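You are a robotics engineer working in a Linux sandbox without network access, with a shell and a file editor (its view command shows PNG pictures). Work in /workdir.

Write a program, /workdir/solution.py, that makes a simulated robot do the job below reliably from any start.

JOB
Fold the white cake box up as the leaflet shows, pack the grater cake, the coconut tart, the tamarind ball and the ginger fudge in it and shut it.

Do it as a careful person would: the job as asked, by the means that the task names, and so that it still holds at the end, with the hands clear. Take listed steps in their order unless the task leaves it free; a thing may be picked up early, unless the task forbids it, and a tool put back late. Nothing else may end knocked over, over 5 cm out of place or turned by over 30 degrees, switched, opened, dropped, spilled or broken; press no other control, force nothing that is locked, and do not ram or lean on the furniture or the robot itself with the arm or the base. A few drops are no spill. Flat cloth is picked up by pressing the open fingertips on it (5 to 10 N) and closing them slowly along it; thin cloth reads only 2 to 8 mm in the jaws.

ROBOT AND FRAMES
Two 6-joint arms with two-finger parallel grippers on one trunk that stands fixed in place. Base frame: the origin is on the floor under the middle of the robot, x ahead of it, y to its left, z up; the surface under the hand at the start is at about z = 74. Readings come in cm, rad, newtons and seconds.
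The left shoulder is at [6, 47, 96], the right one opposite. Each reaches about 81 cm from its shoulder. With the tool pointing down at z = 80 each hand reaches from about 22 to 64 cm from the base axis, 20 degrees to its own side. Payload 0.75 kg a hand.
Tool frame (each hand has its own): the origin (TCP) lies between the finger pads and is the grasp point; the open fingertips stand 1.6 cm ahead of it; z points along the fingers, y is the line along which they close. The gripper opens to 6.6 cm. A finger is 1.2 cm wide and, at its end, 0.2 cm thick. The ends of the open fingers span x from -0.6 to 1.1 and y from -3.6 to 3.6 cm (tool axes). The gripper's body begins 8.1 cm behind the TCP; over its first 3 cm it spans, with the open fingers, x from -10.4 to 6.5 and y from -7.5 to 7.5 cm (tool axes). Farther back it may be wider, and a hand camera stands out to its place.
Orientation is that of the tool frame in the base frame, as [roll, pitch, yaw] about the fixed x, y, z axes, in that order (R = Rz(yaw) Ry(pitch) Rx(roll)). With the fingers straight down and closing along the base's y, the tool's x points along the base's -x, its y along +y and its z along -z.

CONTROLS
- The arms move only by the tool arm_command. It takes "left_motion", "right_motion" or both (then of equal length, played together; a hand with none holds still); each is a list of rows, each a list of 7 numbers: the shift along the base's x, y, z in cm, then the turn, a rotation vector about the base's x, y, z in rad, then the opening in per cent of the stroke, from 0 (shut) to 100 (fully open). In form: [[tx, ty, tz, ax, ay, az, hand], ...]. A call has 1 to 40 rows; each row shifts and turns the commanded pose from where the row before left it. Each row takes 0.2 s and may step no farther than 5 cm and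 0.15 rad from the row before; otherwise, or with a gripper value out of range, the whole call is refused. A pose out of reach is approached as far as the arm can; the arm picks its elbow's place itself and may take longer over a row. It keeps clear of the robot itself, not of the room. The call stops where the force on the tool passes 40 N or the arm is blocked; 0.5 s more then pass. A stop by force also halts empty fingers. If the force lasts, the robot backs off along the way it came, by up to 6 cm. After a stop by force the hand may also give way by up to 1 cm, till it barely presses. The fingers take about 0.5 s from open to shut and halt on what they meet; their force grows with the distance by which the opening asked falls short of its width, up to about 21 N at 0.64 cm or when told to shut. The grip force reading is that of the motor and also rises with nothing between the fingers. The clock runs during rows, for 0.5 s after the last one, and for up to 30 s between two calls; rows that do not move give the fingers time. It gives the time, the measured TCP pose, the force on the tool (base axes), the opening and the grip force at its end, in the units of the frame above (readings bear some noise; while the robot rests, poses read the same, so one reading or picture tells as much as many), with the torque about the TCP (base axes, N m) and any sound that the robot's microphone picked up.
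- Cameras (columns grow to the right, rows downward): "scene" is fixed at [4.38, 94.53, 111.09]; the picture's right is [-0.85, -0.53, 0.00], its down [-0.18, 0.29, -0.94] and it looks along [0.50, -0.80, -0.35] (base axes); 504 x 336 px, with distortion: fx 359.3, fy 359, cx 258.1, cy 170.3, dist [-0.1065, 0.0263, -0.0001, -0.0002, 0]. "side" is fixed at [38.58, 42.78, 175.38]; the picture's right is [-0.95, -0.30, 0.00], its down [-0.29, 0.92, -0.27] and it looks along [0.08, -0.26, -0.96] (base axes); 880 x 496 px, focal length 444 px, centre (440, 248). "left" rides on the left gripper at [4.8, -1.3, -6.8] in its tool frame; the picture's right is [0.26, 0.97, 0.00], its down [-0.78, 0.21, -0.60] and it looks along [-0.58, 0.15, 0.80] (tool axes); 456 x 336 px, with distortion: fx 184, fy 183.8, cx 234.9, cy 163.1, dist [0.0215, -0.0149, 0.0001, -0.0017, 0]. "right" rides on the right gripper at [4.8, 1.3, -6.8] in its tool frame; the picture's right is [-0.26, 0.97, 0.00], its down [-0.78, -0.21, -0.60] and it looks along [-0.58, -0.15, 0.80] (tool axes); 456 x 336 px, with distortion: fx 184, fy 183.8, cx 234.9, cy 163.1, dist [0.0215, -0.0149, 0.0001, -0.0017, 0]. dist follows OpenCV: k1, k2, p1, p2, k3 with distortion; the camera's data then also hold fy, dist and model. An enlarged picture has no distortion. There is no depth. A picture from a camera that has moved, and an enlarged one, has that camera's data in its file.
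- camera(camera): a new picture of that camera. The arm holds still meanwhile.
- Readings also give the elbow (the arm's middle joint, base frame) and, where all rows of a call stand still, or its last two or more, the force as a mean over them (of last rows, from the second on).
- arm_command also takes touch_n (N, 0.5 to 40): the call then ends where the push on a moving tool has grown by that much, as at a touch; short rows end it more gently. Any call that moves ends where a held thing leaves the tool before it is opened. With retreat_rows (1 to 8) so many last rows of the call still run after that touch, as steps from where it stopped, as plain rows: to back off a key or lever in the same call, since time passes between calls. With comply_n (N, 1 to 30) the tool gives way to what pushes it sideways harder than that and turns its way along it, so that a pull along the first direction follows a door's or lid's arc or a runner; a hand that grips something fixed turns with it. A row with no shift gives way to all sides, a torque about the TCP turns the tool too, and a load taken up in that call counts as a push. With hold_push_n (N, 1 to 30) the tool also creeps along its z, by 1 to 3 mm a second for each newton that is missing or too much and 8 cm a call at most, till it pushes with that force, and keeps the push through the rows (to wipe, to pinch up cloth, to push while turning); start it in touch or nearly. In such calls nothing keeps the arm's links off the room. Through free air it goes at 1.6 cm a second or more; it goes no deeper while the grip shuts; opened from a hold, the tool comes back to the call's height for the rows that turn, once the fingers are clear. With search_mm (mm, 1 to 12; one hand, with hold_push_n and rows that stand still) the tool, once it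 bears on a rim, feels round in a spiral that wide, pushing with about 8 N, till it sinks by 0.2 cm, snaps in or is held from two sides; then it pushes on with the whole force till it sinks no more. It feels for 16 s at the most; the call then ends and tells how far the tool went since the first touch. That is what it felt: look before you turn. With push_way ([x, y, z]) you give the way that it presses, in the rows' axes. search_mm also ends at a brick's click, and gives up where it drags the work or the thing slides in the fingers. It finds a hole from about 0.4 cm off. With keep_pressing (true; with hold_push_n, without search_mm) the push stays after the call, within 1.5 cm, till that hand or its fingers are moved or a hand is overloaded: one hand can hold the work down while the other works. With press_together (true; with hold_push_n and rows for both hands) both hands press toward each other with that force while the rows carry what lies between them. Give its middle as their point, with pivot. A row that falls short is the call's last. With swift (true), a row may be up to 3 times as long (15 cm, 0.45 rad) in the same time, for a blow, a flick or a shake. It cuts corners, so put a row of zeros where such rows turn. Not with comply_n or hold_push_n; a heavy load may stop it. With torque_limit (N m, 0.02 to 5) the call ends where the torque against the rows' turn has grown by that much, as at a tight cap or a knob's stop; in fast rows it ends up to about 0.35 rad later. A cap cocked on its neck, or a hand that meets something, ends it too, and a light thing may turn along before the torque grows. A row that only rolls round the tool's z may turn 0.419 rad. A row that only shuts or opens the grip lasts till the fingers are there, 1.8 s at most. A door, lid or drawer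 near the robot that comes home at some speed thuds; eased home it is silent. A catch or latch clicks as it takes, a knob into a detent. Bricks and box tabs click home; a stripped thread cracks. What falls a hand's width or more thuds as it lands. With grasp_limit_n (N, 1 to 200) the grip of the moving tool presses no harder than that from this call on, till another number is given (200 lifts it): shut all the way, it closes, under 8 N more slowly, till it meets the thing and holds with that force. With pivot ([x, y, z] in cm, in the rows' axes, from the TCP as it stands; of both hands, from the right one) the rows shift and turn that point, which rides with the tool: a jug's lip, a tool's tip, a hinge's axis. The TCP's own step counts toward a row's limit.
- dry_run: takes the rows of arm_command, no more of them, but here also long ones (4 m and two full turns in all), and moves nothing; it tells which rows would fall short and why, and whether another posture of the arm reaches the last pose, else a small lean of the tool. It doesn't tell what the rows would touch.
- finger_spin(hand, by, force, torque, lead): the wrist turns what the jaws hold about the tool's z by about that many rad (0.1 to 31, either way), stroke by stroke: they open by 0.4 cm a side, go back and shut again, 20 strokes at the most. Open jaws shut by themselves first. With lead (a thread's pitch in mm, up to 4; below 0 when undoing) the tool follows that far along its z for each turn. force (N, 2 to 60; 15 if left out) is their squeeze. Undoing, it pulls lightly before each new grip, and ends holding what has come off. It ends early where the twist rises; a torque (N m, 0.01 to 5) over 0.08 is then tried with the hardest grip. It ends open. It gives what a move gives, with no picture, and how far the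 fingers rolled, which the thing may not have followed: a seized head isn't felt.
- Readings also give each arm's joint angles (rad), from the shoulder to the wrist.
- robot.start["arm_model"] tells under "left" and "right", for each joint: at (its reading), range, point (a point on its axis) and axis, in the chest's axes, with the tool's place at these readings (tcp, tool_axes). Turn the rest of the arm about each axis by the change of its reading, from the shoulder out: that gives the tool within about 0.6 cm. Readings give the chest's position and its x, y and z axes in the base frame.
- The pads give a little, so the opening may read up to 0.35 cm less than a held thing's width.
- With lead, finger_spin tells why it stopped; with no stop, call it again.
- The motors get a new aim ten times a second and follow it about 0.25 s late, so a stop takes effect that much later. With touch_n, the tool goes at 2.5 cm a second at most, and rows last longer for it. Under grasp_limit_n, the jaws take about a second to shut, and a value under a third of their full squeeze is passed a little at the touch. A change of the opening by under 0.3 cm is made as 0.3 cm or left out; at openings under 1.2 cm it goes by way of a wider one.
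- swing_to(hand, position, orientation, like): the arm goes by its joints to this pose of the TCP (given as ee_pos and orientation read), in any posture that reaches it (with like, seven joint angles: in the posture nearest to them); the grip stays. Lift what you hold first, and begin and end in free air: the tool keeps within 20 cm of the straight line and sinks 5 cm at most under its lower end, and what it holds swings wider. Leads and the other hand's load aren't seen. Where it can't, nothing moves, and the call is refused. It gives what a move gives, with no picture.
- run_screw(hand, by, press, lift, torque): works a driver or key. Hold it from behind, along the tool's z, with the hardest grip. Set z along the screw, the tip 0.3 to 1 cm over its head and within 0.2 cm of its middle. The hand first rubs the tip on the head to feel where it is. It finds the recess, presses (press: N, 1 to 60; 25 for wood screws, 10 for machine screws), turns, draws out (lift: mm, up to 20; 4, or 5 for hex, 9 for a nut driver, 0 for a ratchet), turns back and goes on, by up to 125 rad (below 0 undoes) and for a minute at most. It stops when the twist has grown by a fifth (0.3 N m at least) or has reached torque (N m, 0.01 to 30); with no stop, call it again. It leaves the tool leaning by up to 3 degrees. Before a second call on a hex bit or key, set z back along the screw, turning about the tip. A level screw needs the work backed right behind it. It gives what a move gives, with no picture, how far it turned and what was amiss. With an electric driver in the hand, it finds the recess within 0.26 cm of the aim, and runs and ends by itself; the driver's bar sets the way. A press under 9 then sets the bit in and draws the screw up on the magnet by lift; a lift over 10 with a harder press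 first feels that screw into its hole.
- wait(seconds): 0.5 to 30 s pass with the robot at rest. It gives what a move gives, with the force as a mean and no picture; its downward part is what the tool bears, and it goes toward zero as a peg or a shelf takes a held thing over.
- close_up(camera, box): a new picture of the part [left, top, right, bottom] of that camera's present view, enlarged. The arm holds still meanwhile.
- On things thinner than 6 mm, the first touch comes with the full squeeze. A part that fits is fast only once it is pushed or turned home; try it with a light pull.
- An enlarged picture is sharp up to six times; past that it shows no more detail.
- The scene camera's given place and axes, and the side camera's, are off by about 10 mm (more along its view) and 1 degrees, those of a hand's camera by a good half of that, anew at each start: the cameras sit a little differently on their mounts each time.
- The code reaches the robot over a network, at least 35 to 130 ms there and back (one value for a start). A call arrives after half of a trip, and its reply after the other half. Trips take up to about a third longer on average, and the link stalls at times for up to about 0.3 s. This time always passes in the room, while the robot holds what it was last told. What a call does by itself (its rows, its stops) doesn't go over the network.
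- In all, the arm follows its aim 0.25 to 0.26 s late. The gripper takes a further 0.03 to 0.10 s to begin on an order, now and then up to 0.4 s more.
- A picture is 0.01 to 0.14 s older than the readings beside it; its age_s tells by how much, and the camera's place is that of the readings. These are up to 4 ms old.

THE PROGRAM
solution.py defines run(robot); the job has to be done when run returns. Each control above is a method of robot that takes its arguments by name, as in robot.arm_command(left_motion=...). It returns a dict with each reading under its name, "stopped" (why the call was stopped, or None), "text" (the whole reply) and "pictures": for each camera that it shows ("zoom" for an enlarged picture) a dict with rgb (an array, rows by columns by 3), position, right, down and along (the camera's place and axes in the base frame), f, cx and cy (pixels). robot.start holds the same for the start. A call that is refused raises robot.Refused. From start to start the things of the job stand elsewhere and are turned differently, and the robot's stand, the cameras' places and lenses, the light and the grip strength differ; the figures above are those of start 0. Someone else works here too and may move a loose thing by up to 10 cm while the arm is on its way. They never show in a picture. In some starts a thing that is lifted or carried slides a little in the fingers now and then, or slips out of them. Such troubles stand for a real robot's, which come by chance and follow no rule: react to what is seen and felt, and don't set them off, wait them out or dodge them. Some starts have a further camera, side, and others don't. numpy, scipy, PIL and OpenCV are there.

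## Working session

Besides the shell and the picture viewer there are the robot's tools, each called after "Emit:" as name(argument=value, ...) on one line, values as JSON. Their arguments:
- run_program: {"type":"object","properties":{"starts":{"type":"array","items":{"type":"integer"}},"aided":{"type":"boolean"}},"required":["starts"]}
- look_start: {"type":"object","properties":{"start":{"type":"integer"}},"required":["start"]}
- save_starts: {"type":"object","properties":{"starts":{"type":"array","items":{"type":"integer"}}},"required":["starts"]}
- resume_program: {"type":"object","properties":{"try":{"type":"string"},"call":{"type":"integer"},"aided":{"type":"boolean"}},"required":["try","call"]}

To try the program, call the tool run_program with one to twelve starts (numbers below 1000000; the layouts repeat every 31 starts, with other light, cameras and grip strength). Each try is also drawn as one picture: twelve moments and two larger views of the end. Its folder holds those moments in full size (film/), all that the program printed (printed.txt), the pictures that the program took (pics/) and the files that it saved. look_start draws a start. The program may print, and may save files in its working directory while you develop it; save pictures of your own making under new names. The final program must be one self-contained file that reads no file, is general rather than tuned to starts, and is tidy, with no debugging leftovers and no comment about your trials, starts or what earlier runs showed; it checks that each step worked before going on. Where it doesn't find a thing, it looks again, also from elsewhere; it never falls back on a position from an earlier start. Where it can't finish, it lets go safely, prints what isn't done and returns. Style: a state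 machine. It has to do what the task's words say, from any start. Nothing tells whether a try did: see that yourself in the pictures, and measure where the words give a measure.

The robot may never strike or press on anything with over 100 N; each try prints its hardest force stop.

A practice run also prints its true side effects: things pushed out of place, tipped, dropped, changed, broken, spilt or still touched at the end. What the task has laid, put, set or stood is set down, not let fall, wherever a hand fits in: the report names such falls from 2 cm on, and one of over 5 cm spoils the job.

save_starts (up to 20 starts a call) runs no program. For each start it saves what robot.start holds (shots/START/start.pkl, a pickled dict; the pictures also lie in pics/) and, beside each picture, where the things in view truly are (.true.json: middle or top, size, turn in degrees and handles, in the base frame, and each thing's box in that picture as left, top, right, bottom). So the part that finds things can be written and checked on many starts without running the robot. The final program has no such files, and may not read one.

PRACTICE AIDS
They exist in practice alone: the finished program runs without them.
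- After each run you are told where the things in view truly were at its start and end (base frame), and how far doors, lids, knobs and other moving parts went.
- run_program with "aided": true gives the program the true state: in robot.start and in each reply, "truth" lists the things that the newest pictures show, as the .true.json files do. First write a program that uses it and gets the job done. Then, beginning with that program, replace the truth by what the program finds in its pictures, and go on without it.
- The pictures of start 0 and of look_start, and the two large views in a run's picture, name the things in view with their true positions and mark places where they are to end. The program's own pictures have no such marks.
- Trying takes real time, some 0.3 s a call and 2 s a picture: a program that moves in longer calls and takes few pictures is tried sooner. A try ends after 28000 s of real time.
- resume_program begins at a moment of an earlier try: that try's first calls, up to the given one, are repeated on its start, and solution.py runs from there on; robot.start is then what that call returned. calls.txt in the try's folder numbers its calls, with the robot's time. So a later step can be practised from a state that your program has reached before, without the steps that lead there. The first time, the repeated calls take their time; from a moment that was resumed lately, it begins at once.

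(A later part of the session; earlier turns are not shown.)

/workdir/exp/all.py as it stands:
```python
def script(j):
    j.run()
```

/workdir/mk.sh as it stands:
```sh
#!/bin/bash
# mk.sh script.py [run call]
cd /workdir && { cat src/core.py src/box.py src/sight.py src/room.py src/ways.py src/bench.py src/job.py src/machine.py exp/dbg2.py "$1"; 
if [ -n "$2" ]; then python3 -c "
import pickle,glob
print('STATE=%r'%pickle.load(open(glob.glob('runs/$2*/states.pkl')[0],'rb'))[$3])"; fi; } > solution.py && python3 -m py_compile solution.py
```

View /workdir/view/b.png

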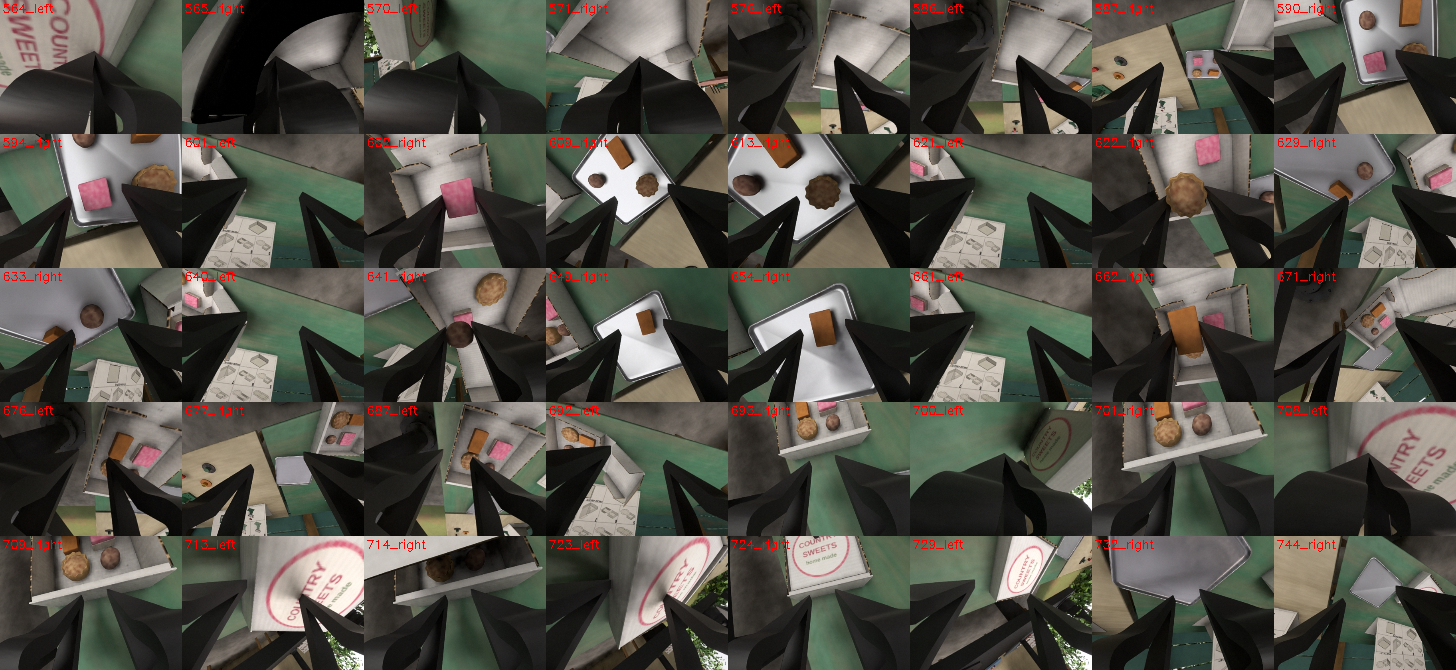

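```bash
cd /workdir && cat src/core.py
```

```text
import re
from collections import Counter
from contextlib import suppress
from functools import partial
from itertools import combinations, product

import numpy as np
import cv2
from scipy.linalg import block_diag
from scipy.spatial.transform import Rotation

TABLE = 74.0
UP = np.array([0., 0., 1.])
STROKE = 6.6
TIP = 1.6
FLIP = np.diag([-1., -1., 1.])
HANGING = np.diag([-1., 1., -1.])
CHANCE = np.random.default_rng(0)


class Setback(Exception):
    """A step did not go as it should."""


# ---------------------------------------------------------------- geometry

def unit(v):
    v = np.asarray(v, float)
    return v / np.linalg.norm(v)


def spin(v):
    """Rotation matrix of a rotation vector."""
    return cv2.Rodrigues(np.asarray(v, float))[0]


def rotvec(R):
    return Rotation.from_matrix(R).as_rotvec()


def yawed(degrees):
    return spin([0, 0, np.radians(degrees)])


def wrapped(degrees):
    return (degrees + 180) % 360 - 180


def polar(degrees, radius=1.):
    return radius * np.array([np.cos(np.radians(degrees)), np.sin(np.radians(degrees))])


def frame(z, y):
    """Tool axes with the fingers along z that close along y."""
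    z = unit(z)
    y = unit(y - z * (z @ y))
    return np.array([np.cross(y, z), y, z]).T


# ---------------------------------------------------------------- arms

class Kinematics:
    """Closed-form model of one arm, used to choose postures that keep off the joints' ends."""
    JOINTS, AMPLE = [0, 1, 3, 4, 5, 6], .25
    FRICTION = np.array([.003, .0175, .009, .004, .005, .004])
    HULL = np.array([[0, 7.5, -8.1], [0, -7.5, -8.1], [0, 7.5, -11], [0, -7.5, -11], [-10.4, 2, -8.1],
                     [-10.4, -2, -8.1], [6.5, 2.5, -6.5], [6.5, -2.5, -6.5], [0, 0, -20]])

    def __init__(self, model, chest, room):
        self.room, self.errors = room, np.zeros(6)
        self.at = np.array(model['at'])[self.JOINTS]
        self.low, self.high = np.array(model['range'])[self.JOINTS].T
        self.axes = np.array([unit(a) for a in np.array(model['axis'])[self.JOINTS]])
        self.points = np.array(model['point'])[self.JOINTS] + chest
        self.shoulder, elbow, wrist = self.points[[1, 2, 4]]
        u, _, v = np.linalg.svd(np.array(model['tool_axes']).T)
        self.tool = u @ v
        self.offset = self.tool.T @ (np.array(model['tcp']) + chest - wrist)
        self.upper, self.fore = np.linalg.norm(elbow - self.shoulder), np.linalg.norm(wrist - elbow)
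        self.zero = self.arm_angles(wrist)
        self.wrist_axes = frame(self.axes[3], self.axes[4])
        self.straight = self.tool.T @ spin(self.axes[4] * self.at[4]) @ self.wrist_axes

    def arm_angles(self, wrist):
        d = wrist - self.shoulder
        n, a, b = np.linalg.norm(d), self.upper, self.fore
        lift = np.arccos(np.clip((a * a + n * n - b * b) / (2 * a * n), -1, 1))
        bend = np.arccos(np.clip((a * a + b * b - n * n) / (2 * a * b), -1, 1))
        return np.array([np.arctan2(d[1], d[0]) * self.axes[0, 2], -np.arcsin(d[2] / n) - lift, -bend])

    def chain(self, q):
        """Axis and point of each joint at the angles q, and the turn and shift of the last link."""
        R, origin, joints = np.eye(3), np.zeros(3), []
        for axis, point, angle in zip(self.axes, self.points, q - self.at):
            joints.append((R @ axis, R @ point + origin))
            R = R @ spin(axis * angle)
            origin = joints[-1][1] - R @ point
        return joints, R, origin

    def orientation(self, q):
        return self.chain(q)[1] @ self.tool

    def displaced(self, q, change, p, R):
        """Where a pose that rides on the hand goes when the joints change from q."""
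        (_, A, a), (_, B, b) = self.chain(q), self.chain(q + change)
        return B @ A.T @ (p - a) + b, B @ A.T @ R

    def command(self, q, p, R, sense):
        """The pose to ask for so that the tool truly rests at (p, R), given the joints' errors and friction."""
        lever = np.linalg.norm((p - R @ self.offset - self.shoulder)[:2]) / 45
        return self.displaced(q, self.FRICTION * [1, lever, 1, 1, 1, 1] * sense - self.errors, p, R)

    def postures(self, p, R, near):
        """Both wrist solutions for a pose, the one nearer to the joints `near` first."""
        d = self.arm_angles(p - R @ self.offset) - self.zero
        A = spin(self.axes[0] * d[0]) @ spin(self.axes[1] * d[1]) @ spin(self.axes[2] * d[2])
        M = self.wrist_axes.T @ A.T @ R @ self.straight
        a, b, c = np.arctan2(M[1, 2], M[0, 2]), np.arccos(np.clip(M[2, 2], -1, 1)), np.arctan2(M[2, 1], -M[2, 0])
        found = []
        for w in ((a, b, c), (a + np.pi, -b, c + np.pi)):
            q = np.r_[self.at[:3] + d, self.at[3] + w[0], w[1], self.at[5] + w[2]]
            q[[3, 5]] += 2 * np.pi * np.round((near - q)[[3, 5]] / (2 * np.pi))
            found.append(q)
        return sorted(found, key=lambda q: np.abs(q - near).sum())

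    def margin(self, q, p, R):
        """Room (about rad) to the joints' ends, the wrist's dead point and what stands around."""
        q, stretch = q - self.errors, self.upper + self.fore - np.linalg.norm(p - R @ self.offset - self.shoulder)
        return min((q - self.low).min(), (self.high - q).min(), stretch / 3, abs(q[4]) - .12,
                   self.room.clearance(p + self.HULL @ R.T))

    def drawn_in(self, p, R):
        """The place nearest to p, at its height, that the arm reaches with its elbow still bent."""
        d = p - R @ self.offset - self.shoulder
        most = np.sqrt(max((self.upper + self.fore - 1.5) ** 2 - d[2] ** 2, 0))
        return p - max(0, 1 - most / np.linalg.norm(d[:2])) * d * [1, 1, 0]

    def follow(self, q, way):
        """Joints at the end of straight moves through the poses, and the least margin on the way."""
        worst = np.inf
        for (p, R, *_), (P, Q, *_) in zip([way[0]] + way[:-1], way):
            turn = rotvec(Q @ R.T)
            n = int(max(np.linalg.norm(P - p) / 5, np.linalg.norm(turn) / .2)) + 1
            for k in range(1, n + 1):
                pose = p + (P - p) * k / n, spin(turn * k / n) @ R
                q = self.postures(*pose, q)[0]
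                worst = min(worst, self.margin(q, *pose))
        return q, worst

    def posture(self, p, R):
        return max(self.postures(p, R, np.zeros(6)), key=lambda q: q[4])

    def best(self, way, variants):
        """Of {variant: cost}, the one whose way(*variant) has most room for its cost, and that score."""
        best = -np.inf, None
        for variant in sorted(variants, key=variants.get):
            if self.AMPLE - variants[variant] > best[0]:
                poses = way(*variant)
                room = min(self.follow(self.posture(*poses[0][:2]), poses)[1], self.AMPLE)
                best = max(best, (room - variants[variant], variant), key=lambda found: found[0])
        return best


class Hand:
    """One arm: its readings, the opening last asked of it and the way in which each joint last moved."""

    def __init__(self, rig, name, start):
        self.rig, self.name = rig, name
        self.kin = Kinematics(start['arm_model'][name], np.array(start['chest position']), rig.room)
        self.opening, self.sense = min(STROKE, self.width), np.zeros(6)

    @property
    def pose(self):
        """Where the tool truly is."""
        p, angles = (np.array(self.rig.now[self.name + key], float) for key in ('_ee_pos', '_orientation'))
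        return self.kin.displaced(self.joints, self.kin.errors, p, Rotation.from_euler('xyz', angles).as_matrix())

    p = property(lambda self: self.pose[0])
    R = property(lambda self: self.pose[1])
    joints = property(lambda self: np.array(self.rig.now[self.name + '_joint angles'])[Kinematics.JOINTS])
    q = property(lambda self: self.joints + self.kin.errors)
    tip = property(lambda self: self.p + TIP * self.R[:, 2])
    width = property(lambda self: self.rig.now[self.name + '_width'])
    force = property(lambda self: np.array(self.rig.now[self.name + '_ft_force']))

    def poses(self, way, step):
        """Short steps from here through waypoints (position, orientation, opening[, least rows]); None keeps a value."""
        p, R, w = self.p, self.R, self.opening
        yield p, R, w
        for P, Q, W, *least in way:
            P, Q, W = (p if P is None else P), (R if Q is None else Q), (w if W is None else W)
            turn = rotvec(Q @ R.T)
            n = int(max(np.ceil(np.linalg.norm(P - p) / step), np.ceil(np.linalg.norm(turn) / .13), 1, *least))
            for k in np.arange(1, n + 1) / n:
                yield p + (P - p) * k, spin(turn * k) @ R, w + (W - w) * k
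            p, R, w = P, Q, W

    def rows(self, way, step):
        """Rows for a way, each ahead of the wanted pose by what the joints' friction takes."""
        rows, q, last = [], self.q, None
        for p, R, w in self.poses(way, step):
            q, before = self.kin.postures(p, R, q)[0], q
            if last:
                self.sense = np.clip(self.sense + (q - before) / .0015, -1, 1)
            aim = self.kin.command(q, p, R, self.sense)
            if last:
                shift, turn = aim[0] - last[0], rotvec(aim[1] @ last[1].T)
                n = int(max(np.linalg.norm(shift) / 4.9, np.linalg.norm(turn) / .149)) + 1
                rows += [[float(x) for x in (*shift / n, *turn / n, np.clip(w / STROKE * 100, 0, 100))]] * n
            last, self.opening = aim, w
        return rows

    def move(self, way, **options):
        self.rig.move({self: way}, **options)

    def shift(self, d, opening=None, rows=1, **options):
        self.move([(self.p + d, None, opening, rows)], **options)

    def grip(self, opening, rows=4, **options):
        self.move([(None, None, opening, rows)], **options)

    def push(self, way, force, toward=-UP, **options):
        """Follow a way while pushing with a force."""
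        self.move(way, hold_push_n=force, push_way=[float(x) for x in toward], **options)

    def press(self, force, rows=8, **options):
        self.push([(None, None, None, rows)], force, **options)

    def reach(self, pose, within=.2):
        """Go to a pose through free air, and trim till the reading agrees."""
        p, R, opening = pose[:3]
        for _ in range(3):
            self.move([(p, R, opening, 2)])
            if np.linalg.norm(p - self.p) < within and np.linalg.norm(rotvec(R @ self.R.T)) < within / 6:
                return
        if np.linalg.norm(p - self.p) > within + 1.2:
            raise Setback('the %s hand did not get to its pose' % self.name)

    def flight(self, pose, height):
        """The way up to a height over the table or more, across to above a pose while the wrist turns, and down to it."""
        (p, R, opening), q0 = pose[:3], self.q
        q = self.kin.posture(p, R)
        n = int(np.abs(q - q0).max() / .4) + 1

        def way(z):
            a, b = (np.r_[x[:2], max(x[2], TABLE + z)] for x in (self.p, p))
            across = [(a + (b - a) * k / n, self.kin.orientation(q0 + (q - q0) * k / n), opening) for k in range(1, n)]
            high = [(a, self.R, None)] + across + [(b, R, opening)]
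            return [(self.kin.drawn_in(P, Q), Q, W) for P, Q, W in high] + [(p, R, opening)]
        return max(map(way, height + np.array([0, 5, 10])), key=lambda poses: min(self.kin.follow(q0, poses)[1], .05))

    def fly(self, pose, height):
        """Go to a pose over everything; an arm that sticks at the end of its reach draws in and tries again."""
        for _ in range(3):
            self.move(self.flight(pose, height), step=3.5)
            if np.linalg.norm(pose[0] - self.p) < 5:
                return
            self.shift(3 * unit(self.kin.shoulder - self.p) + 2 * UP)
        raise Setback('the %s hand did not get through' % self.name)

    def let_go(self, opening=3.5, back=6.):
        self.move([(None, None, opening, 3), (self.p - back * self.R[:, 2], None, None, 3)])


class Rig:
    """The robot with its latest readings."""

    def __init__(self, robot):
        self.robot, self.now, self.room, self.clicks = robot, dict(robot.start), Room(), 0
        self.hands = self.left, self.right = Hand(self, 'left', robot.start), Hand(self, 'right', robot.start)

    def call(self, control, **arguments):
        try:
            reply = getattr(self.robot, control)(**arguments)
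        except self.robot.Refused as refusal:
            raise Setback(str(refusal)) from refusal
        self.now.update(reply)
        self.clicks += sum(line.count('click') for line in reply['text'].splitlines() if line.startswith('heard'))
        return reply

    def move(self, ways, step=2., laden=False, **options):
        """Play the hands' ways together. Card may slip from between the fingers on the way, a load may not."""
        rows = {hand: hand.rows(way, step) for hand, way in ways.items()}
        before = {hand: hand.q for hand in ways}
        n = max(map(len, rows.values()))
        for own in rows.values():
            own += [[0.] * 6 + own[-1][6:]] * (n - len(own))
        k = 0
        while k < n:
            reply = self.call('arm_command', **{h.name + '_motion': r[k:k + 40] for h, r in rows.items()}, **options)
            lost = not laden and re.search(r'row (\d+).*left the tool', reply['text'])
            if reply['stopped']:
                for hand in ways:
                    hand.sense = np.zeros(6)
                if not lost:
                    raise Setback(reply['stopped'])
            k += max(int(lost[1]), 1) if lost else 40
        if 'hold_push_n' in options:
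            for hand, q in before.items():
                hand.sense = np.clip(hand.sense + (hand.q - q) / .003, -1, 1)
```

```bash
cd /workdir && cat src/bench.py src/machine.py
```

```text
# ---------------------------------------------------------------- looking and reaching

class Bench(Rig):
    """The robot with its eyes on the box, and the moves that many steps share."""
    GAZE = unit([-.36, 0, .93])

    def __init__(self, robot):
        super().__init__(robot)
        self.tracker = Tracker({hand.name: hand.kin for hand in self.hands})
        self.busy, self.lifted, self.settled = set(), False, {}
        self.variant, self.failed = None, Counter()
        self.first = [self.view(name, picture) for name, picture in robot.start['pictures'].items()]
        self.fixed = [view for view in self.first if view.joints is None]

    box = property(lambda self: self.tracker.box)
    headroom = property(lambda self: max(self.box.corners()[:, 2].max() - TABLE + 4, 9))

    def view(self, name, picture):
        hand = next((hand for hand in self.hands if hand.name == name), None)
        return self.tracker.aim(View(name, picture, hand.joints, hand in self.busy) if hand else View(name, picture))

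    def photo(self, name):
        return self.view(name, self.call('camera', camera=name)['pictures'][name])

    def close_ups(self, points):
        """Enlarged pictures from the fixed cameras of the space round some points."""
        views = []
        for view in self.fixed:
            pixels = self.tracker.aim(view).project(points[:, None] + np.r_[np.eye(3), -np.eye(3)] * 4).reshape(-1, 2)
            low, high = np.clip(pixels.min(0), 0, view.size - 40), np.clip(pixels.max(0), 40, view.size)
            reply = self.call('close_up', camera=view.name, box=[int(x) for x in (*low, *np.maximum(high, low + 40))])
            views.append(self.view(view.name, reply['pictures']['zoom']))
        return views

    def expect(self, box=None, folds=(), **doubts):
        self.tracker.expect(box, lift=1.5 * self.lifted, folds={**self.settled, **dict(folds)}, **doubts)

    def look(self, *hands, outcomes=({},)):
        """Bring the estimate of the box up to date; by default every hand that is near it takes a picture."""
        self.expect()
        corners = np.concatenate([self.box.folded({name: folds[name][0] for name in folds}).corners() for folds in outcomes])
        hands = hands or [hand for hand in self.hands if np.linalg.norm(corners - hand.p, axis=1).min() < 25]
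        views = self.close_ups(corners) + [self.photo(hand.name) for hand in hands]
        if not self.tracker.update(views, outcomes):
            raise Setback('the box is not where it was')
        return views

    def peer(self, **options):
        """A look past hands that may hide the box; if they do, the expectation stands."""
        with suppress(Setback):
            self.look(**options)

    def viewpoints(self, hand, target, distance):
        """Poses, with their joints, from which a hand's camera looks at a target."""
        other = self.right if hand is self.left else self.left
        for lean, heading, roll in product((5, 22, 40), range(0, 360, 40), range(0, 360, 40)):
            R = yawed(heading) @ spin([0, -np.radians(lean), 0]) @ yawed(roll - heading) @ HANGING
            p = target - distance * R @ self.GAZE
            q = hand.kin.posture(p, R)
            apart = min(np.linalg.norm((p - k * R[:, 2] - other.p + k * other.R[:, 2])[:2]) for k in (0, 15))
            if hand.kin.margin(q, p, R) > .2 and abs(q[3]) < 1.4 and abs(q[5]) < 2.2 and p[2] > TABLE + 10 and apart > 20:
                yield (p, R, STROKE), q

    def watch(self, hand, target, distance, worth):
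        """Fly to the viewpoint of a target that is worth most."""
        choices = list(self.viewpoints(hand, target, distance))
        if not choices:
            return False
        hand.fly(max(choices, key=lambda choice: worth(*choice))[0], self.headroom)
        return True

    def withdraw(self, hand):
        """Take a hand up and out of the other one's way."""
        self.busy.discard(hand)
        place = np.array([36., -18., 96.] if hand is self.right else [34., 36., 98.])
        place[2] = max(place[2], TABLE + self.headroom) if self.box else 100
        hand.fly((place, HANGING, STROKE), self.headroom if self.box else 26)

    def approach(self, hand, way, variants, look=None):
        """Choose the best variant of way(box, ...), fly to its start, and lay it out anew on a look from there."""
        variants = {variant: cost + .1 * (self.failed[variant] > 1) for variant, cost in variants.items()}
        for _ in range(3):
            score, self.variant = hand.kin.best(partial(way, self.box), variants)
            if score < -.35:
                raise Setback('no way for the %s arm' % hand.name)
            start = way(self.box, *self.variant)[0]
            hand.fly(start, self.headroom)
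            (look or self.look)()
            poses = way(self.box, *self.variant)
            if np.linalg.norm(poses[0][0] - start[0]) < 2.5:
                hand.reach(poses[0], .6)
                return poses, self.variant
        raise Setback('the box keeps moving')

    @staticmethod
    def presses(hand, spot, headings=(0, -40, 40, -80, 80), leans=(0, 10, 20, 28, 35, 42)):
        """Variants (heading, lean, flip) for pressing on a spot, leaning about the way from the shoulder."""
        d = spot - hand.kin.shoulder
        return {(np.degrees(np.arctan2(d[1], d[0])) + turn, lean, flip): lean * .002 + abs(turn) * .0003
                for turn in headings for lean in leans for flip in (False, True)}

    def hold_down(self, hand, panel, x, y, force, variants=None):
        """Press on a panel with shut fingertips, and keep pressing."""
        def way(box, *variant):
            return press_way(box.at(x, y, CARD, panel), *variant)
        poses, _ = self.approach(hand, way, variants or self.presses(hand, self.box.at(x, y)))
        hand.reach(poses[1], .3)
        hand.press(force, 8 + int(4 * (poses[2][0][2] - TABLE - TIP)), keep_pressing=True)
        self.busy.add(hand)

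    def lift_off(self, hand, height=9):
        self.busy.discard(hand)
        hand.shift(height * UP)

    def slide(self, hand, poses, force):
        """Set the fingertips on a flat thing and slide it over the table."""
        hand.reach(poses[1], .4)
        hand.press(force, 6)
        p, R = poses[2][:2]
        for _ in range(3):
            rest = np.linalg.norm((p - hand.p)[:2])
            if rest > .4:
                hand.push([(np.r_[p[:2], hand.p[2]], R, None, int(rest / 1.2) + 2)], force)
        hand.shift(9 * UP)


# ---------------------------------------------------------------- the state machine

class Machine(Job):
    """decide() names the state that serves the first goal not yet met; a setback leads to recover() and a new decision."""
    PATIENCE = {'place_blank': 26, 'carry': 16, 'move_tray': 8, 'take_front': 8, 'lift_lid': 8}
    STIRRED = {'lift_lid': [{'lid': (10, 10)}], 'take_front': [{'lid': (12, 8), 'inner wall': (10, 10)}],
               'soften_back': [{'lid': (8, 8), 'back wall': (6, 8)}], 'lift_front': FRONTS, 'roll_front': FRONTS, 'seat_front': FRONTS,
               'raise_back': LIDS + [{'lid': (8, 8), 'back wall': (6, 8)}], 'shut': LIDS}

    # ------------------------------------------------------------ where things should stand

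    def stand(self, phase):
        """Where the box is within reach of both hands for a phase of the work."""
        edge, shoulder = self.room.corner[0], self.right.kin.shoulder

        def at_reach(x, reach, yaw, shift=0):
            return self.box.stood(x, shoulder[1] + np.sqrt(reach ** 2 - (x - shoulder[0]) ** 2) + shift, yaw)
        if phase == 'flat':
            return self.box.stood(max(np.clip(self.room.leaflet_at(22) - 18.5, 39.5, 42.5), edge + 9.5), 22.5, 8)
        if phase in ('front', *FRONT_EARS):
            x = max(39, edge + 9)
            return self.box.stood(x, 24.5 if phase == 'right front ear' and x > 41.5 else 20, -12)
        if phase == 'packing':
            return at_reach(max(35, edge + 6), 62.3, -15)
        if phase == 'shutting':
            track = np.linspace(self.tray[0], (self.home or self.tray)[0], 4)
            stands = [at_reach(max(36, edge + inside), 65.5, -12, shift) for inside in (10, 8, 6) for shift in range(14)]
            return next((box for box in stands if all(self.gap([box], place, self.tray[1]) > .5 for place in track)), stands[-1])
        x, lid = max(37.5, edge + 6), min(40.5, self.room.leaflet_at(35) - 19) if phase == 'right lid wing' else 45
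        return at_reach(x, 65.5, -np.degrees(np.arcsin((lid - x) / 24)))

    @staticmethod
    def gap(boxes, place, yaw, front=8.8):
        """How far a tray at a place is from boxes that reach so far to the front."""
        points = np.array([box.at(x, y) for box in boxes for x in np.linspace(-8.3, 8.3, 5) for y in np.linspace(-front, 8, 6)])
        return (np.abs((points - place) @ yawed(yaw)) - TRAY / 2)[:, :2].max(1).min()

    def tray_goal(self):
        """The nearest place at which the tray is on the table, within reach and out of the way."""
        here, yaw = self.tray
        flat, packing = [self.stand('flat'), self.stand('front')], [self.stand('packing')]

        def cost(place):
            gap = min(self.gap(flat, place, yaw, 20), self.gap(packing, place, yaw))
            reach = np.linalg.norm((place - self.right.kin.shoulder)[:2])
            return max(0, 2 - gap) + max(0, reach - 60) + 2 * max(0, 8 - self.room.inside(place)) + .1 * np.linalg.norm(place - here)
        best = min((np.array([x, y, TABLE]) for x in range(42, 62, 2) for y in np.arange(-24, 0, 1.5)), key=cost)
        return best if cost(here) > cost(best) + 1 else None

    def draws(self, box, goal):
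        """Worthwhile draws (spot, whereto): an end straight to its place, or a swing of a blank that lies far askew."""
        def possible(spot, to):
            way = np.array([box.at(*spot), to])
            reach = np.linalg.norm((way - self.left.kin.shoulder)[:, :2], axis=1)
            return self.room.inside(way) > 0 and 23 < reach.min() and reach.max() < 72 and self.room.off_leaflet(way) > 4
        ends, ears = [(0, -16.5), (0, 31.8)], list(product((-10.6, 10.6), (-11.3, 11.1)))
        direct = [(spot, goal.at(*spot)) for spot in ends]
        if abs(wrapped(goal.yaw - box.yaw)) < 45 and all(possible(*draw) for draw in direct):
            return [(spot, to) for spot, to in direct if np.linalg.norm(to - box.at(*spot)) > 1.5] or direct
        swings = ((spot, box.at(*spot) + np.r_[polar(heading, length), 0])
                  for spot, heading, length in product(ends + ears, range(0, 360, 30), (7, 16)))
        return [(spot, to) for spot, to in swings if possible(spot, to) and np.linalg.norm((to - self.left.kin.shoulder)[:2]) < 63]

    def next_draw(self):
        """The first of the three draws that bring the flat blank nearest to its stand, past all that is in the way."""
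        goal = self.stand('flat')

        def cramp(box):
            rim = box.origin + RIM @ box.axes[:, :2].T
            return max(0, 2.5 - self.room.off_leaflet(rim), 15 - rim[:, 0].min(), 8 - self.room.inside(box.at(*MIDDLE_OF_BLANK)),
                       13 - np.linalg.norm(rim - self.tray[0], axis=1).min())

        def cost(box):
            off = min(.5 * np.linalg.norm(box.origin - goal.origin), 6) + .4 * abs(wrapped(box.yaw - goal.yaw))
            return off + 4 * max(0, cramp(box) - allowed)
        allowed = cramp(goal) + .4 * max(0, self.tries['place_blank'] - 10)
        plans = [(0, self.box, None)]
        for _ in range(3):
            ahead = [(spent, box.drawn(*draw), first or draw) for spent, box, first in plans for draw in self.draws(box, goal)]
            costed = [(.6 * spent + cost(box), box, first) for spent, box, first in ahead]
            plans = sorted(costed, key=lambda plan: plan[0])[:14] or plans
        if not plans[0][2]:
            raise Setback('the blank is out of reach')
        return plans[0][2]

    def place_blank(self):
        self.draw_blank(*self.next_draw())

    def astray(self, phase, cm, degrees):
        goal = self.stand(phase)
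        return np.linalg.norm(goal.origin - self.box.origin) > cm or abs(wrapped(goal.yaw - self.box.yaw)) > degrees

    tray_astray = property(lambda self: self.home and np.linalg.norm(self.tray[0] - self.home[0]) > 2)

    def unfolded(self, names, good, enough):
        """The first of some panels that has not yet stood well; after two tries, less will do."""
        for name in names:
            if self.box.folds[name] >= (good if self.tries[name] < 2 else enough):
                self.done.add(name)
        return next((name for name in names if name not in self.done), None)

    # ------------------------------------------------------------ deciding

    def decide(self):
        for stage in (self.get_ready, self.fold_sides, self.fold_front, self.fold_lid, self.fill, self.finish):
            step = stage()
            if step:
                return step

    def get_ready(self):
        if 'found' not in self.done:
            return self.find_blank,
        if self.lost:
            return self.find_again,
        if 'left learnt' not in self.done:
            return self.learn_left,
        if not self.tray:
            return self.survey,
        if 'tray placed' not in self.done:
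            goal = self.tray_goal()
            if goal is not None and self.tries['move_tray'] < 3:
                return self.move_tray, goal
            self.done.add('tray placed')

    def fold_sides(self):
        side, ear = self.unfolded(SIDES, 85.5, 83), self.unfolded(BACK_EARS, 83, 76)
        if not side and not ear and 'back softened' in self.done:
            return self.holding_front and (self.release_front,)
        if self.holding_front:
            return (self.raise_side, side) if side else (self.turn_ear, ear) if ear else (self.soften_back,)
        if self.astray('flat', 2.2, 6):
            return self.place_blank,
        if 'right learnt' not in self.done:
            return self.learn_right,
        return (self.lift_lid,) if self.box.folds['lid'] < 9 else (self.take_front,)

    def fold_front(self):
        if 'front seated' in self.done:
            return None
        if self.rolled:
            return self.seat_front,
        ear = self.unfolded(FRONT_EARS, 83, 76)
        if self.astray(ear or 'front', 3.5, 10):
            return self.carry, self.stand(ear or 'front')
        if ear:
            return self.turn_front_ear, ear
        return (self.lift_front,) if self.box.folds['front wall'] < 30 else (self.roll_front,)

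    def fold_lid(self):
        wing, flap = self.unfolded(WINGS, 90, 87), self.unfolded(['lid flap'], 45, 40)
        if wing:
            outward = (self.box.at(0, 24) - self.stand(wing).at(0, 24))[0] * (1 if wing == 'right lid wing' else -1)
            if self.astray(wing, 2.5, 12) or outward > 1.2:
                return self.carry, self.stand(wing)
            return self.raise_wing, wing
        if flap or 'back raised' not in self.done:
            if self.astray('left lid wing', 3.5, 15):
                return self.carry, self.stand('left lid wing')
            return (self.raise_flap, flap) if flap else (self.raise_back,)

    def fill(self):
        if 'packed' in self.done:
            return None
        name = next((name for name in SPOTS if name not in self.done), None)
        if not name:
            return self.check_packing,
        if self.astray('packing', 1.5, 8):
            return self.carry, self.stand('packing')
        return (self.pack if name in self.sweets else self.seek), name

    def finish(self):
        if self.box.closure < CLOSED:
            return (self.carry, self.stand('shutting')) if self.astray('shutting', 2, 8) else (self.shut,)
        if self.tray_astray:
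            return self.move_tray, self.home[0]

    # ------------------------------------------------------------ setbacks

    def let_go_of_all(self):
        for hand in self.hands:
            if not (hand is self.right and self.holding_front):
                with suppress(Setback):
                    if self.box and hand.tip[2] < TABLE + self.headroom:
                        hand.let_go(min(max(hand.width + 1.5, 3), STROKE), 5)
                with suppress(Setback):
                    self.withdraw(hand)

    def recover(self, outcomes):
        """Let go, and see how things stand now."""
        self.let_go_of_all()
        self.lifted &= self.holding_front
        if self.box:
            self.expect(slide=1.5, turn=5, bend=3)
            try:
                self.look(self.left, outcomes=outcomes)
            except Setback:
                self.lost = outcomes

    def find_again(self):
        """Look for the box from elsewhere and all round its old place, with less trust in what was known of it."""
        self.grasp, self.lifted = None, False
        self.let_go_of_all()
        spot = self.box.at(*CHANCE.uniform(-6, 6, 2))
        self.watch(self.left, spot, 30, lambda pose, q: -pose[1][2, 2] + .2 * CHANCE.random())
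        views, known = [self.photo(name) for name in ['left'] + [view.name for view in self.fixed]], self.box.level()
        _, shift, turn = self.tracker.search(views, known, 30, 60, 2)
        for box in (known.stood(*(known.origin + shift)[:2], known.yaw + turn), known):
            self.expect(box, slide=3, turn=10, bend=6)
            if self.tracker.update(views, self.lost):
                self.look()
                self.lost = None
                return

    def step(self, state, *arguments):
        """Run one state; False if it has been tried too often."""
        names = [name for name in arguments if isinstance(name, str)]
        key = names[0] if names and state != self.seek else state.__name__
        self.tries[key] += 1
        if self.tries[key] > self.PATIENCE.get(key, 6):
            return False
        try:
            state(*arguments)
            self.failed.clear()
        except Setback as setback:
            self.failed[self.variant] += 1
            self.sweets = {name: sweet for name, sweet in self.sweets.items() if name not in names}
            print('%s: %s' % (' '.join([state.__name__] + names), setback))
            self.recover(self.STIRRED.get(state.__name__, [{name: (45, 35) for name in names if name in PANELS}]))
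        return True

    def run(self):
        step = self.decide()
        while step and self.step(*step):
            step = self.decide()
        self.grasp = None
        self.let_go_of_all()
        if step:
            goals = {'the box is not folded': 'back raised' in self.done, 'the sweets are not all packed': 'packed' in self.done,
                     'the lid is not shut': 'packed' in self.done and self.box.closure >= CLOSED,
                     'the tray is not back in its place': not self.tray_astray}
            print('Gave up at %s: %s.' % (step[0].__name__, ', '.join(text for text, met in goals.items() if not met)))
        else:
            print('The box is folded, packed and shut.')


def run(robot):
    Machine(robot).run()
```

```bash
cd /workdir && cat exp/dbg2.py && ./mk.sh exp/all.py
```

```text
import pickle,time,base64,zlib,traceback
np.set_printoptions(precision=2,suppress=True,linewidth=200)
_out=open('out.txt','w')
_tr=open('trace.txt','w')
def trace(*a): _tr.write(' '.join(str(x) for x in a).strip()+'\n'); _tr.flush()
def print(*a):
    trace(*a)
    _out.write(' '.join(str(x) for x in a)+'\n'); _out.flush()
short=lambda k:k.replace('left ','L').replace('right ','R').replace('front','f').replace('back','b').replace(' ','').replace('lidwing','wing').replace('lidflap','flap').replace('innerwall','inner').replace('walltop','top')
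class DJob(Machine):
    def __init__(s,robot):
        if globals().get('NOSIDE') and NOSIDE(robot): robot.start['pictures'].pop('side',None)
        s.T={}; s.n=0; s.shown={}; s.fresh=set(); s.looks=[]; s.saved={}; s.tag=''
        if 'STATE' in globals():
            st=pickle.loads(zlib.decompress(base64.b64decode(STATE))); now=dict(robot.start); robot.start.update(st['start']); robot.start['pictures']={}
            Job.__init__(s,robot); s.now=now; s.restore(st)
        else:
            s.start0={k:robot.start[k] for k in ('arm_model','chest position')}
            s.pics0={k:{**v,'rgb':np.full_like(v['rgb'],128)} for k,v in robot.start['pictures'].items() if k in ('scene','side')}
            Job.__init__(s,robot)
        s.note(robot.start)
    verbose=''
    KEEP=('done','tray','home','sweets','lifted','grasp','n','T','start0','pics0','tries','stands','packed','settled','tops')
    def mark(s):
        t=s.tracker; b=t.box
        st=dict(start=s.start0,own={k:getattr(s,k) for k in s.KEEP if hasattr(s,k)},box=b and (b.origin,b.axes,b.folds),errors=t.errors,P=t.P.astype('f4'),room=dict(vars(s.room)),busy=[h.name for h in s.busy],hands=[(h.opening,h.sense) for h in s.hands])
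        s.saved[s.n]=base64.b64encode(zlib.compress(pickle.dumps(st))).decode(); pickle.dump(s.saved,open('states.pkl','wb'))
    def restore(s,st):
        vars(s).update(st['own']); t=s.tracker; t.box=Box(*st['box']); t.errors=st['errors']; t.P=st['P'].astype(float)+1e-7*np.eye(t.SIZE); vars(s.room).update(st['room']); s.busy={getattr(s,n) for n in st['busy']}
        for h,(o,se) in zip(s.hands,st['hands']): h.opening,h.sense,h.kin.errors=o,se,t.errors[t.ARM[h.name]:][:6]
        s.fixed=[s.view(k,v) for k,v in s.pics0.items()]; s.first=None
    def note(s,r):
        for t in r.get('truth',[]):
            n=t['name'].replace('white cake box','box').replace('box ',''); s.T[n]=t; s.fresh.add(n)
    def call(s,control,**a):
        k=getattr(s,'split',0); keys=[x for x in a if x.endswith('_motion')]
        if k and control=='arm_command' and len(a[keys[0]])>k:
            for i in range(0,len(a[keys[0]]),k):
                r=s.call(control,**{**a,**{x:a[x][i:i+k] for x in keys}})
                if r['stopped']: break
            return r
        r=Job.call(s,control,**a); s.n+=1; s.note(r)
        if control=='arm_command' and s.box:
            for h in s.hands:
                if h.name+'_motion' in a: s.say('%dr'%len(a[h.name+'_motion'])+('P' if 'hold_push_n' in a else '')+(' STOP' if r['stopped'] else ''),h,h.name[0] in s.verbose)
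        if getattr(s,'each',None) and control=='arm_command': s.peek('',*s.each)
        for l in r['text'].split('\n'):
            if 'out of reach' in l: print('  !',s.n,l[:5],l[55:170]); break
            if 'heard' in l or 'click' in l or 'thud' in l: print('  !',s.n,l[:100])
        return r
    def view(s,name,picture):
        v=Job.view(s,name,picture); v.picture=picture; return v
    def look(s,*hands,**o):
        s.fresh=set(); t0=time.process_time(); s.expect(slide=0,turn=0,bend=0); t=s.tracker; before=dict(n=s.n,box=(t.box.origin,t.box.axes,t.box.folds),errors=t.errors.copy(),P=t.P.copy(),lifted=s.lifted)
        update=t.update
        def spy(views,*a):
            before.update(P=t.P.copy(),views=[(v.name,{**v.picture,'rgb':cv2.imencode('.jpg',v.picture['rgb'],[1,97])[1]},v.joints,v.slack) for v in views],T={k:s.T[k] for k in s.fresh}); s.looks.append(before); return update(views,*a)
        t.update=spy
        try: return Job.look(s,*hands,**o)
        finally: t.update=update; s.report('%.1fs'%(time.process_time()-t0))
    def report(s,text=''):
        b=s.box; T=s.T.get('box'); o=[]
        for k in NAMES[1:]:
            e=b.folds[k]; tr=s.T[k].get('now') if k in s.fresh else None; key=e if tr is None else tr
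            if abs(key-s.shown.get(k,0))>4 or (tr is not None and abs(e-tr)>7): o.append('%s=%.0f/%s'%(short(k),e,'?' if tr is None else round(tr))); s.shown[k]=key
        d='' if 'box' not in s.fresh else 'd%s %.0f'%((b.at(0,0,.15)-T['centre']).round(1),wrapped(b.yaw-T['yaw']))
        print('  ',s.n,'%.2f'%s.tracker.share,text,'(%.1f %.1f %.0f)'%(*b.origin[:2],b.yaw),d,*o)
    def glance(s,*a):
        f,v=Job.glance(s,*a); print('      see',s.n,*['%s %s %d'%(k.split()[1],(p-s.T[k]['centre'])[:2].round(1) if k in s.T else p.round(1),wrapped(4*(y-s.T[k]['yaw']))/4 if k in s.T and len(SWEETS[k][0])==8 else 0) for k,(p,y) in f.items()]); return f,v
    def bring(s,name,way):
        w=s.right.width
        try: Job.bring(s,name,way)
        finally: print('      width %.2f'%w)
    def spot_tray(s,*a):
        Job.spot_tray(s,*a); t=s.T.get('cooling tray'); print('      tray',s.room.corner,s.tray[0][:2].round(1),round(s.tray[1]),'true',t and (t['centre'][:2],t['yaw']))
    def approach(s,hand,way,variants,*a):
        poses,v=Job.approach(s,hand,way,variants,*a); m=hand.kin.follow(hand.q,poses)[1]
        print('     ',hand.name[0],np.round(np.array(v,float)).astype(int).tolist(),'m%.2f'%m); return poses,v
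    def say(s,t,h=None,loud=True):
        h=h or s.left; B=yawed(s.box.yaw); o=s.box.level().origin; f=lambda v:'('+' '.join('%.1f'%x for x in v)+')'; tips=[B.T@(h.tip+k*h.R[:,1]*h.width/2-o) for k in ((-1,1) if h.width>.8 else (0,))]
        (print if loud else trace)('     ',s.n,t,h.name[0],'w%.2f'%h.width,*map(f,tips),'F',*(B.T@h.force).round().astype(int))
    def peek(s,text='',*names):
        s.fresh=set(); b=s.box; v=s.fixed[-1]; s.tracker.aim(v); c=v.project(b.at(0,getattr(s,'peekY',-6),3)); r=getattr(s,'peekR',55); r=s.call('close_up',camera=v.name,box=[int(x) for x in (c[0]-r*1.3,c[1]-r,c[0]+r*1.3,c[1]+r)])
        print('       >',text,*['%s=%s'%(short(k),round(s.T[k].get('now')) if k in s.fresh else '?') for k in names or FRONT+SIDES],np.round(s.T['box']['centre'][:2],1))
    def do(s,state,*a):
        s.mark(); print(s.n,state,*[x for x in a if not isinstance(x,(Box,Hand))],'t%d'%s.now['time_s']); getattr(s,state)(*a)
    def step(s,state,*a):
        s.mark(); print(s.n,state.__name__,*[x for x in a if isinstance(x,str)],'t%d'%s.now['time_s'])
        if getattr(s,'until',None)==state.__name__: raise SystemError('until')
        return Machine.step(s,state,*a)
    def close(s):
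        s.mark(); print('END',s.n); pickle.dump(s.looks,open('looks.pkl','wb'))
def run(robot):
    j=DJob(robot)
    try: script(j)
    except Exception as e: print('EXC',j.n,traceback.format_exc()[-500:])
    j.close()
```

Emit:
run_program(starts=[1024], aided=true)

```text
start 1024: the program ran to its end; ended at 1052 s after 710 calls; force stops 1, the hardest at 40 N; side effects: none; picture: runs/216_start1024/film.png
truly, at the start (base frame, cm): white cake box middle [51.3, 27.0, 74.1], turned 15.0 degrees; grater cake middle [50.0, -5.6, 75.5], turned 148.0 degrees; white cake box inside top [51.2, 27.2, 74.3], turned 15.0 degrees; coconut tart middle [43.5, -0.9, 75.4], turned 144.0 degrees; tamarind ball middle [45.1, -12.4, 75.7], turned 144.0 degrees; ginger fudge middle [38.6, -7.7, 75.4], turned -136.0 degrees; white cake box left side middle [41.0, 24.3, 74.1], turned to 0.0 degrees (shut 90.0, open 0.0); cooling tray middle [44.3, -6.7, 74.6], turned 144.0 degrees; white cake box left front ear middle [44.0, 13.4, 74.1], turned to -0.0 degrees (shut 90.0, open 0.0); white cake box left back ear middle [38.1, 35.0, 74.1], turned to 0.0 degrees (shut 90.0, open 0.0); white cake box front wall middle [54.2, 16.3, 74.1], turned to -0.0 degrees (shut 90.0, open 0.0); white cake box back wall middle [48.4, 37.8, 74.1], turned to -0.0 degrees (shut 90.0, open 0.0); white cake box wall top middle [54.9, 13.6, 74.1], turned to -0.0 degrees (shut 90.0, open 0.0); white cake box inner wall middle [55.6, 11.0, 74.1], turned to 0.0 degrees (shut 90.0, open 0.0); white cake box right side middle [61.5, 29.8, 74.1], turned to 0.0 degrees (shut 90.0, open 0.0); white cake box left lid wing middle [36.2, 45.8, 74.1], turned to 0.0 degrees (shut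 90.0, open 0.0)
truly, at the end (base frame, cm): white cake box middle [40.5, 18.4, 74.1], turned -10.0 degrees; white cake box inside top [40.5, 18.6, 74.3], turned -10.0 degrees; white cake box back wall middle [42.0, 27.0, 76.6], turned to 87.6 degrees (shut 90.0, open 0.0); cooling tray middle [45.2, -6.3, 74.6], turned 144.0 degrees; white cake box lid middle [40.6, 19.1, 78.7], turned to 94.7 degrees (shut 90.0, open 0.0); white cake box left lid wing middle [33.4, 20.2, 76.8], turned to 102.0 degrees (shut 90.0, open 0.0); white cake box left side middle [32.5, 19.9, 76.6], turned to 89.6 degrees (shut 90.0, open 0.0); white cake box right back ear middle [47.3, 25.7, 76.6], turned to 89.4 degrees (shut 90.0, open 0.0); white cake box right lid wing middle [47.8, 17.6, 76.8], turned to 102.2 degrees (shut 90.0, open 0.0); white cake box right side middle [48.5, 17.0, 76.6], turned to 89.9 degrees (shut 90.0, open 0.0); white cake box wall top middle [39.0, 10.2, 79.1], turned to 82.5 degrees (shut 90.0, open 0.0); white cake box lid flap middle [39.2, 11.0, 76.4], turned to 85.0 degrees (shut 90.0, open 0.0); white cake box inner wall middle [39.1, 10.6, 76.7], turned to 96.6 degrees (shut 90.0, open 0.0); white cake box front wall middle [39.0, 9.9, 76.6], turned to 89.5 degrees (shut 90.0, open 0.0)
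truly, parts that move: white cake box left side turns from 90 (shut) to 0 (open) degrees: 0 at the start, 0 to 147.7 on the way, 89.6 at the end; white cake box left front ear turns from 90 (shut) to 0 (open) degrees: -0 at the start, -27.5 to 157.4 on the way, 89.6 at the end; white cake box left back ear turns from 90 (shut) to 0 (open) degrees: 0 at the start, -27.8 to 157.9 on the way, 89.6 at the end; white cake box front wall turns from 90 (shut) to 0 (open) degrees: -0 at the start, -1.7 to 90.8 on the way, 89.5 at the end; white cake box back wall turns from 90 (shut) to 0 (open) degrees: -0 at the start, -2.7 to 90.5 on the way, 87.6 at the end; white cake box wall top turns from 90 (shut) to 0 (open) degrees: -0 at the start, -6.6 to 98.1 on the way, 82.5 at the end; white cake box inner wall turns from 90 (shut) to 0 (open) degrees: 0 at the start, -6.2 to 109.3 on the way, 96.6 at the end; white cake box right side turns from 90 (shut) to 0 (open) degrees: 0 at the start, 0 to 148.5 on the way, 89.9 at the end
```

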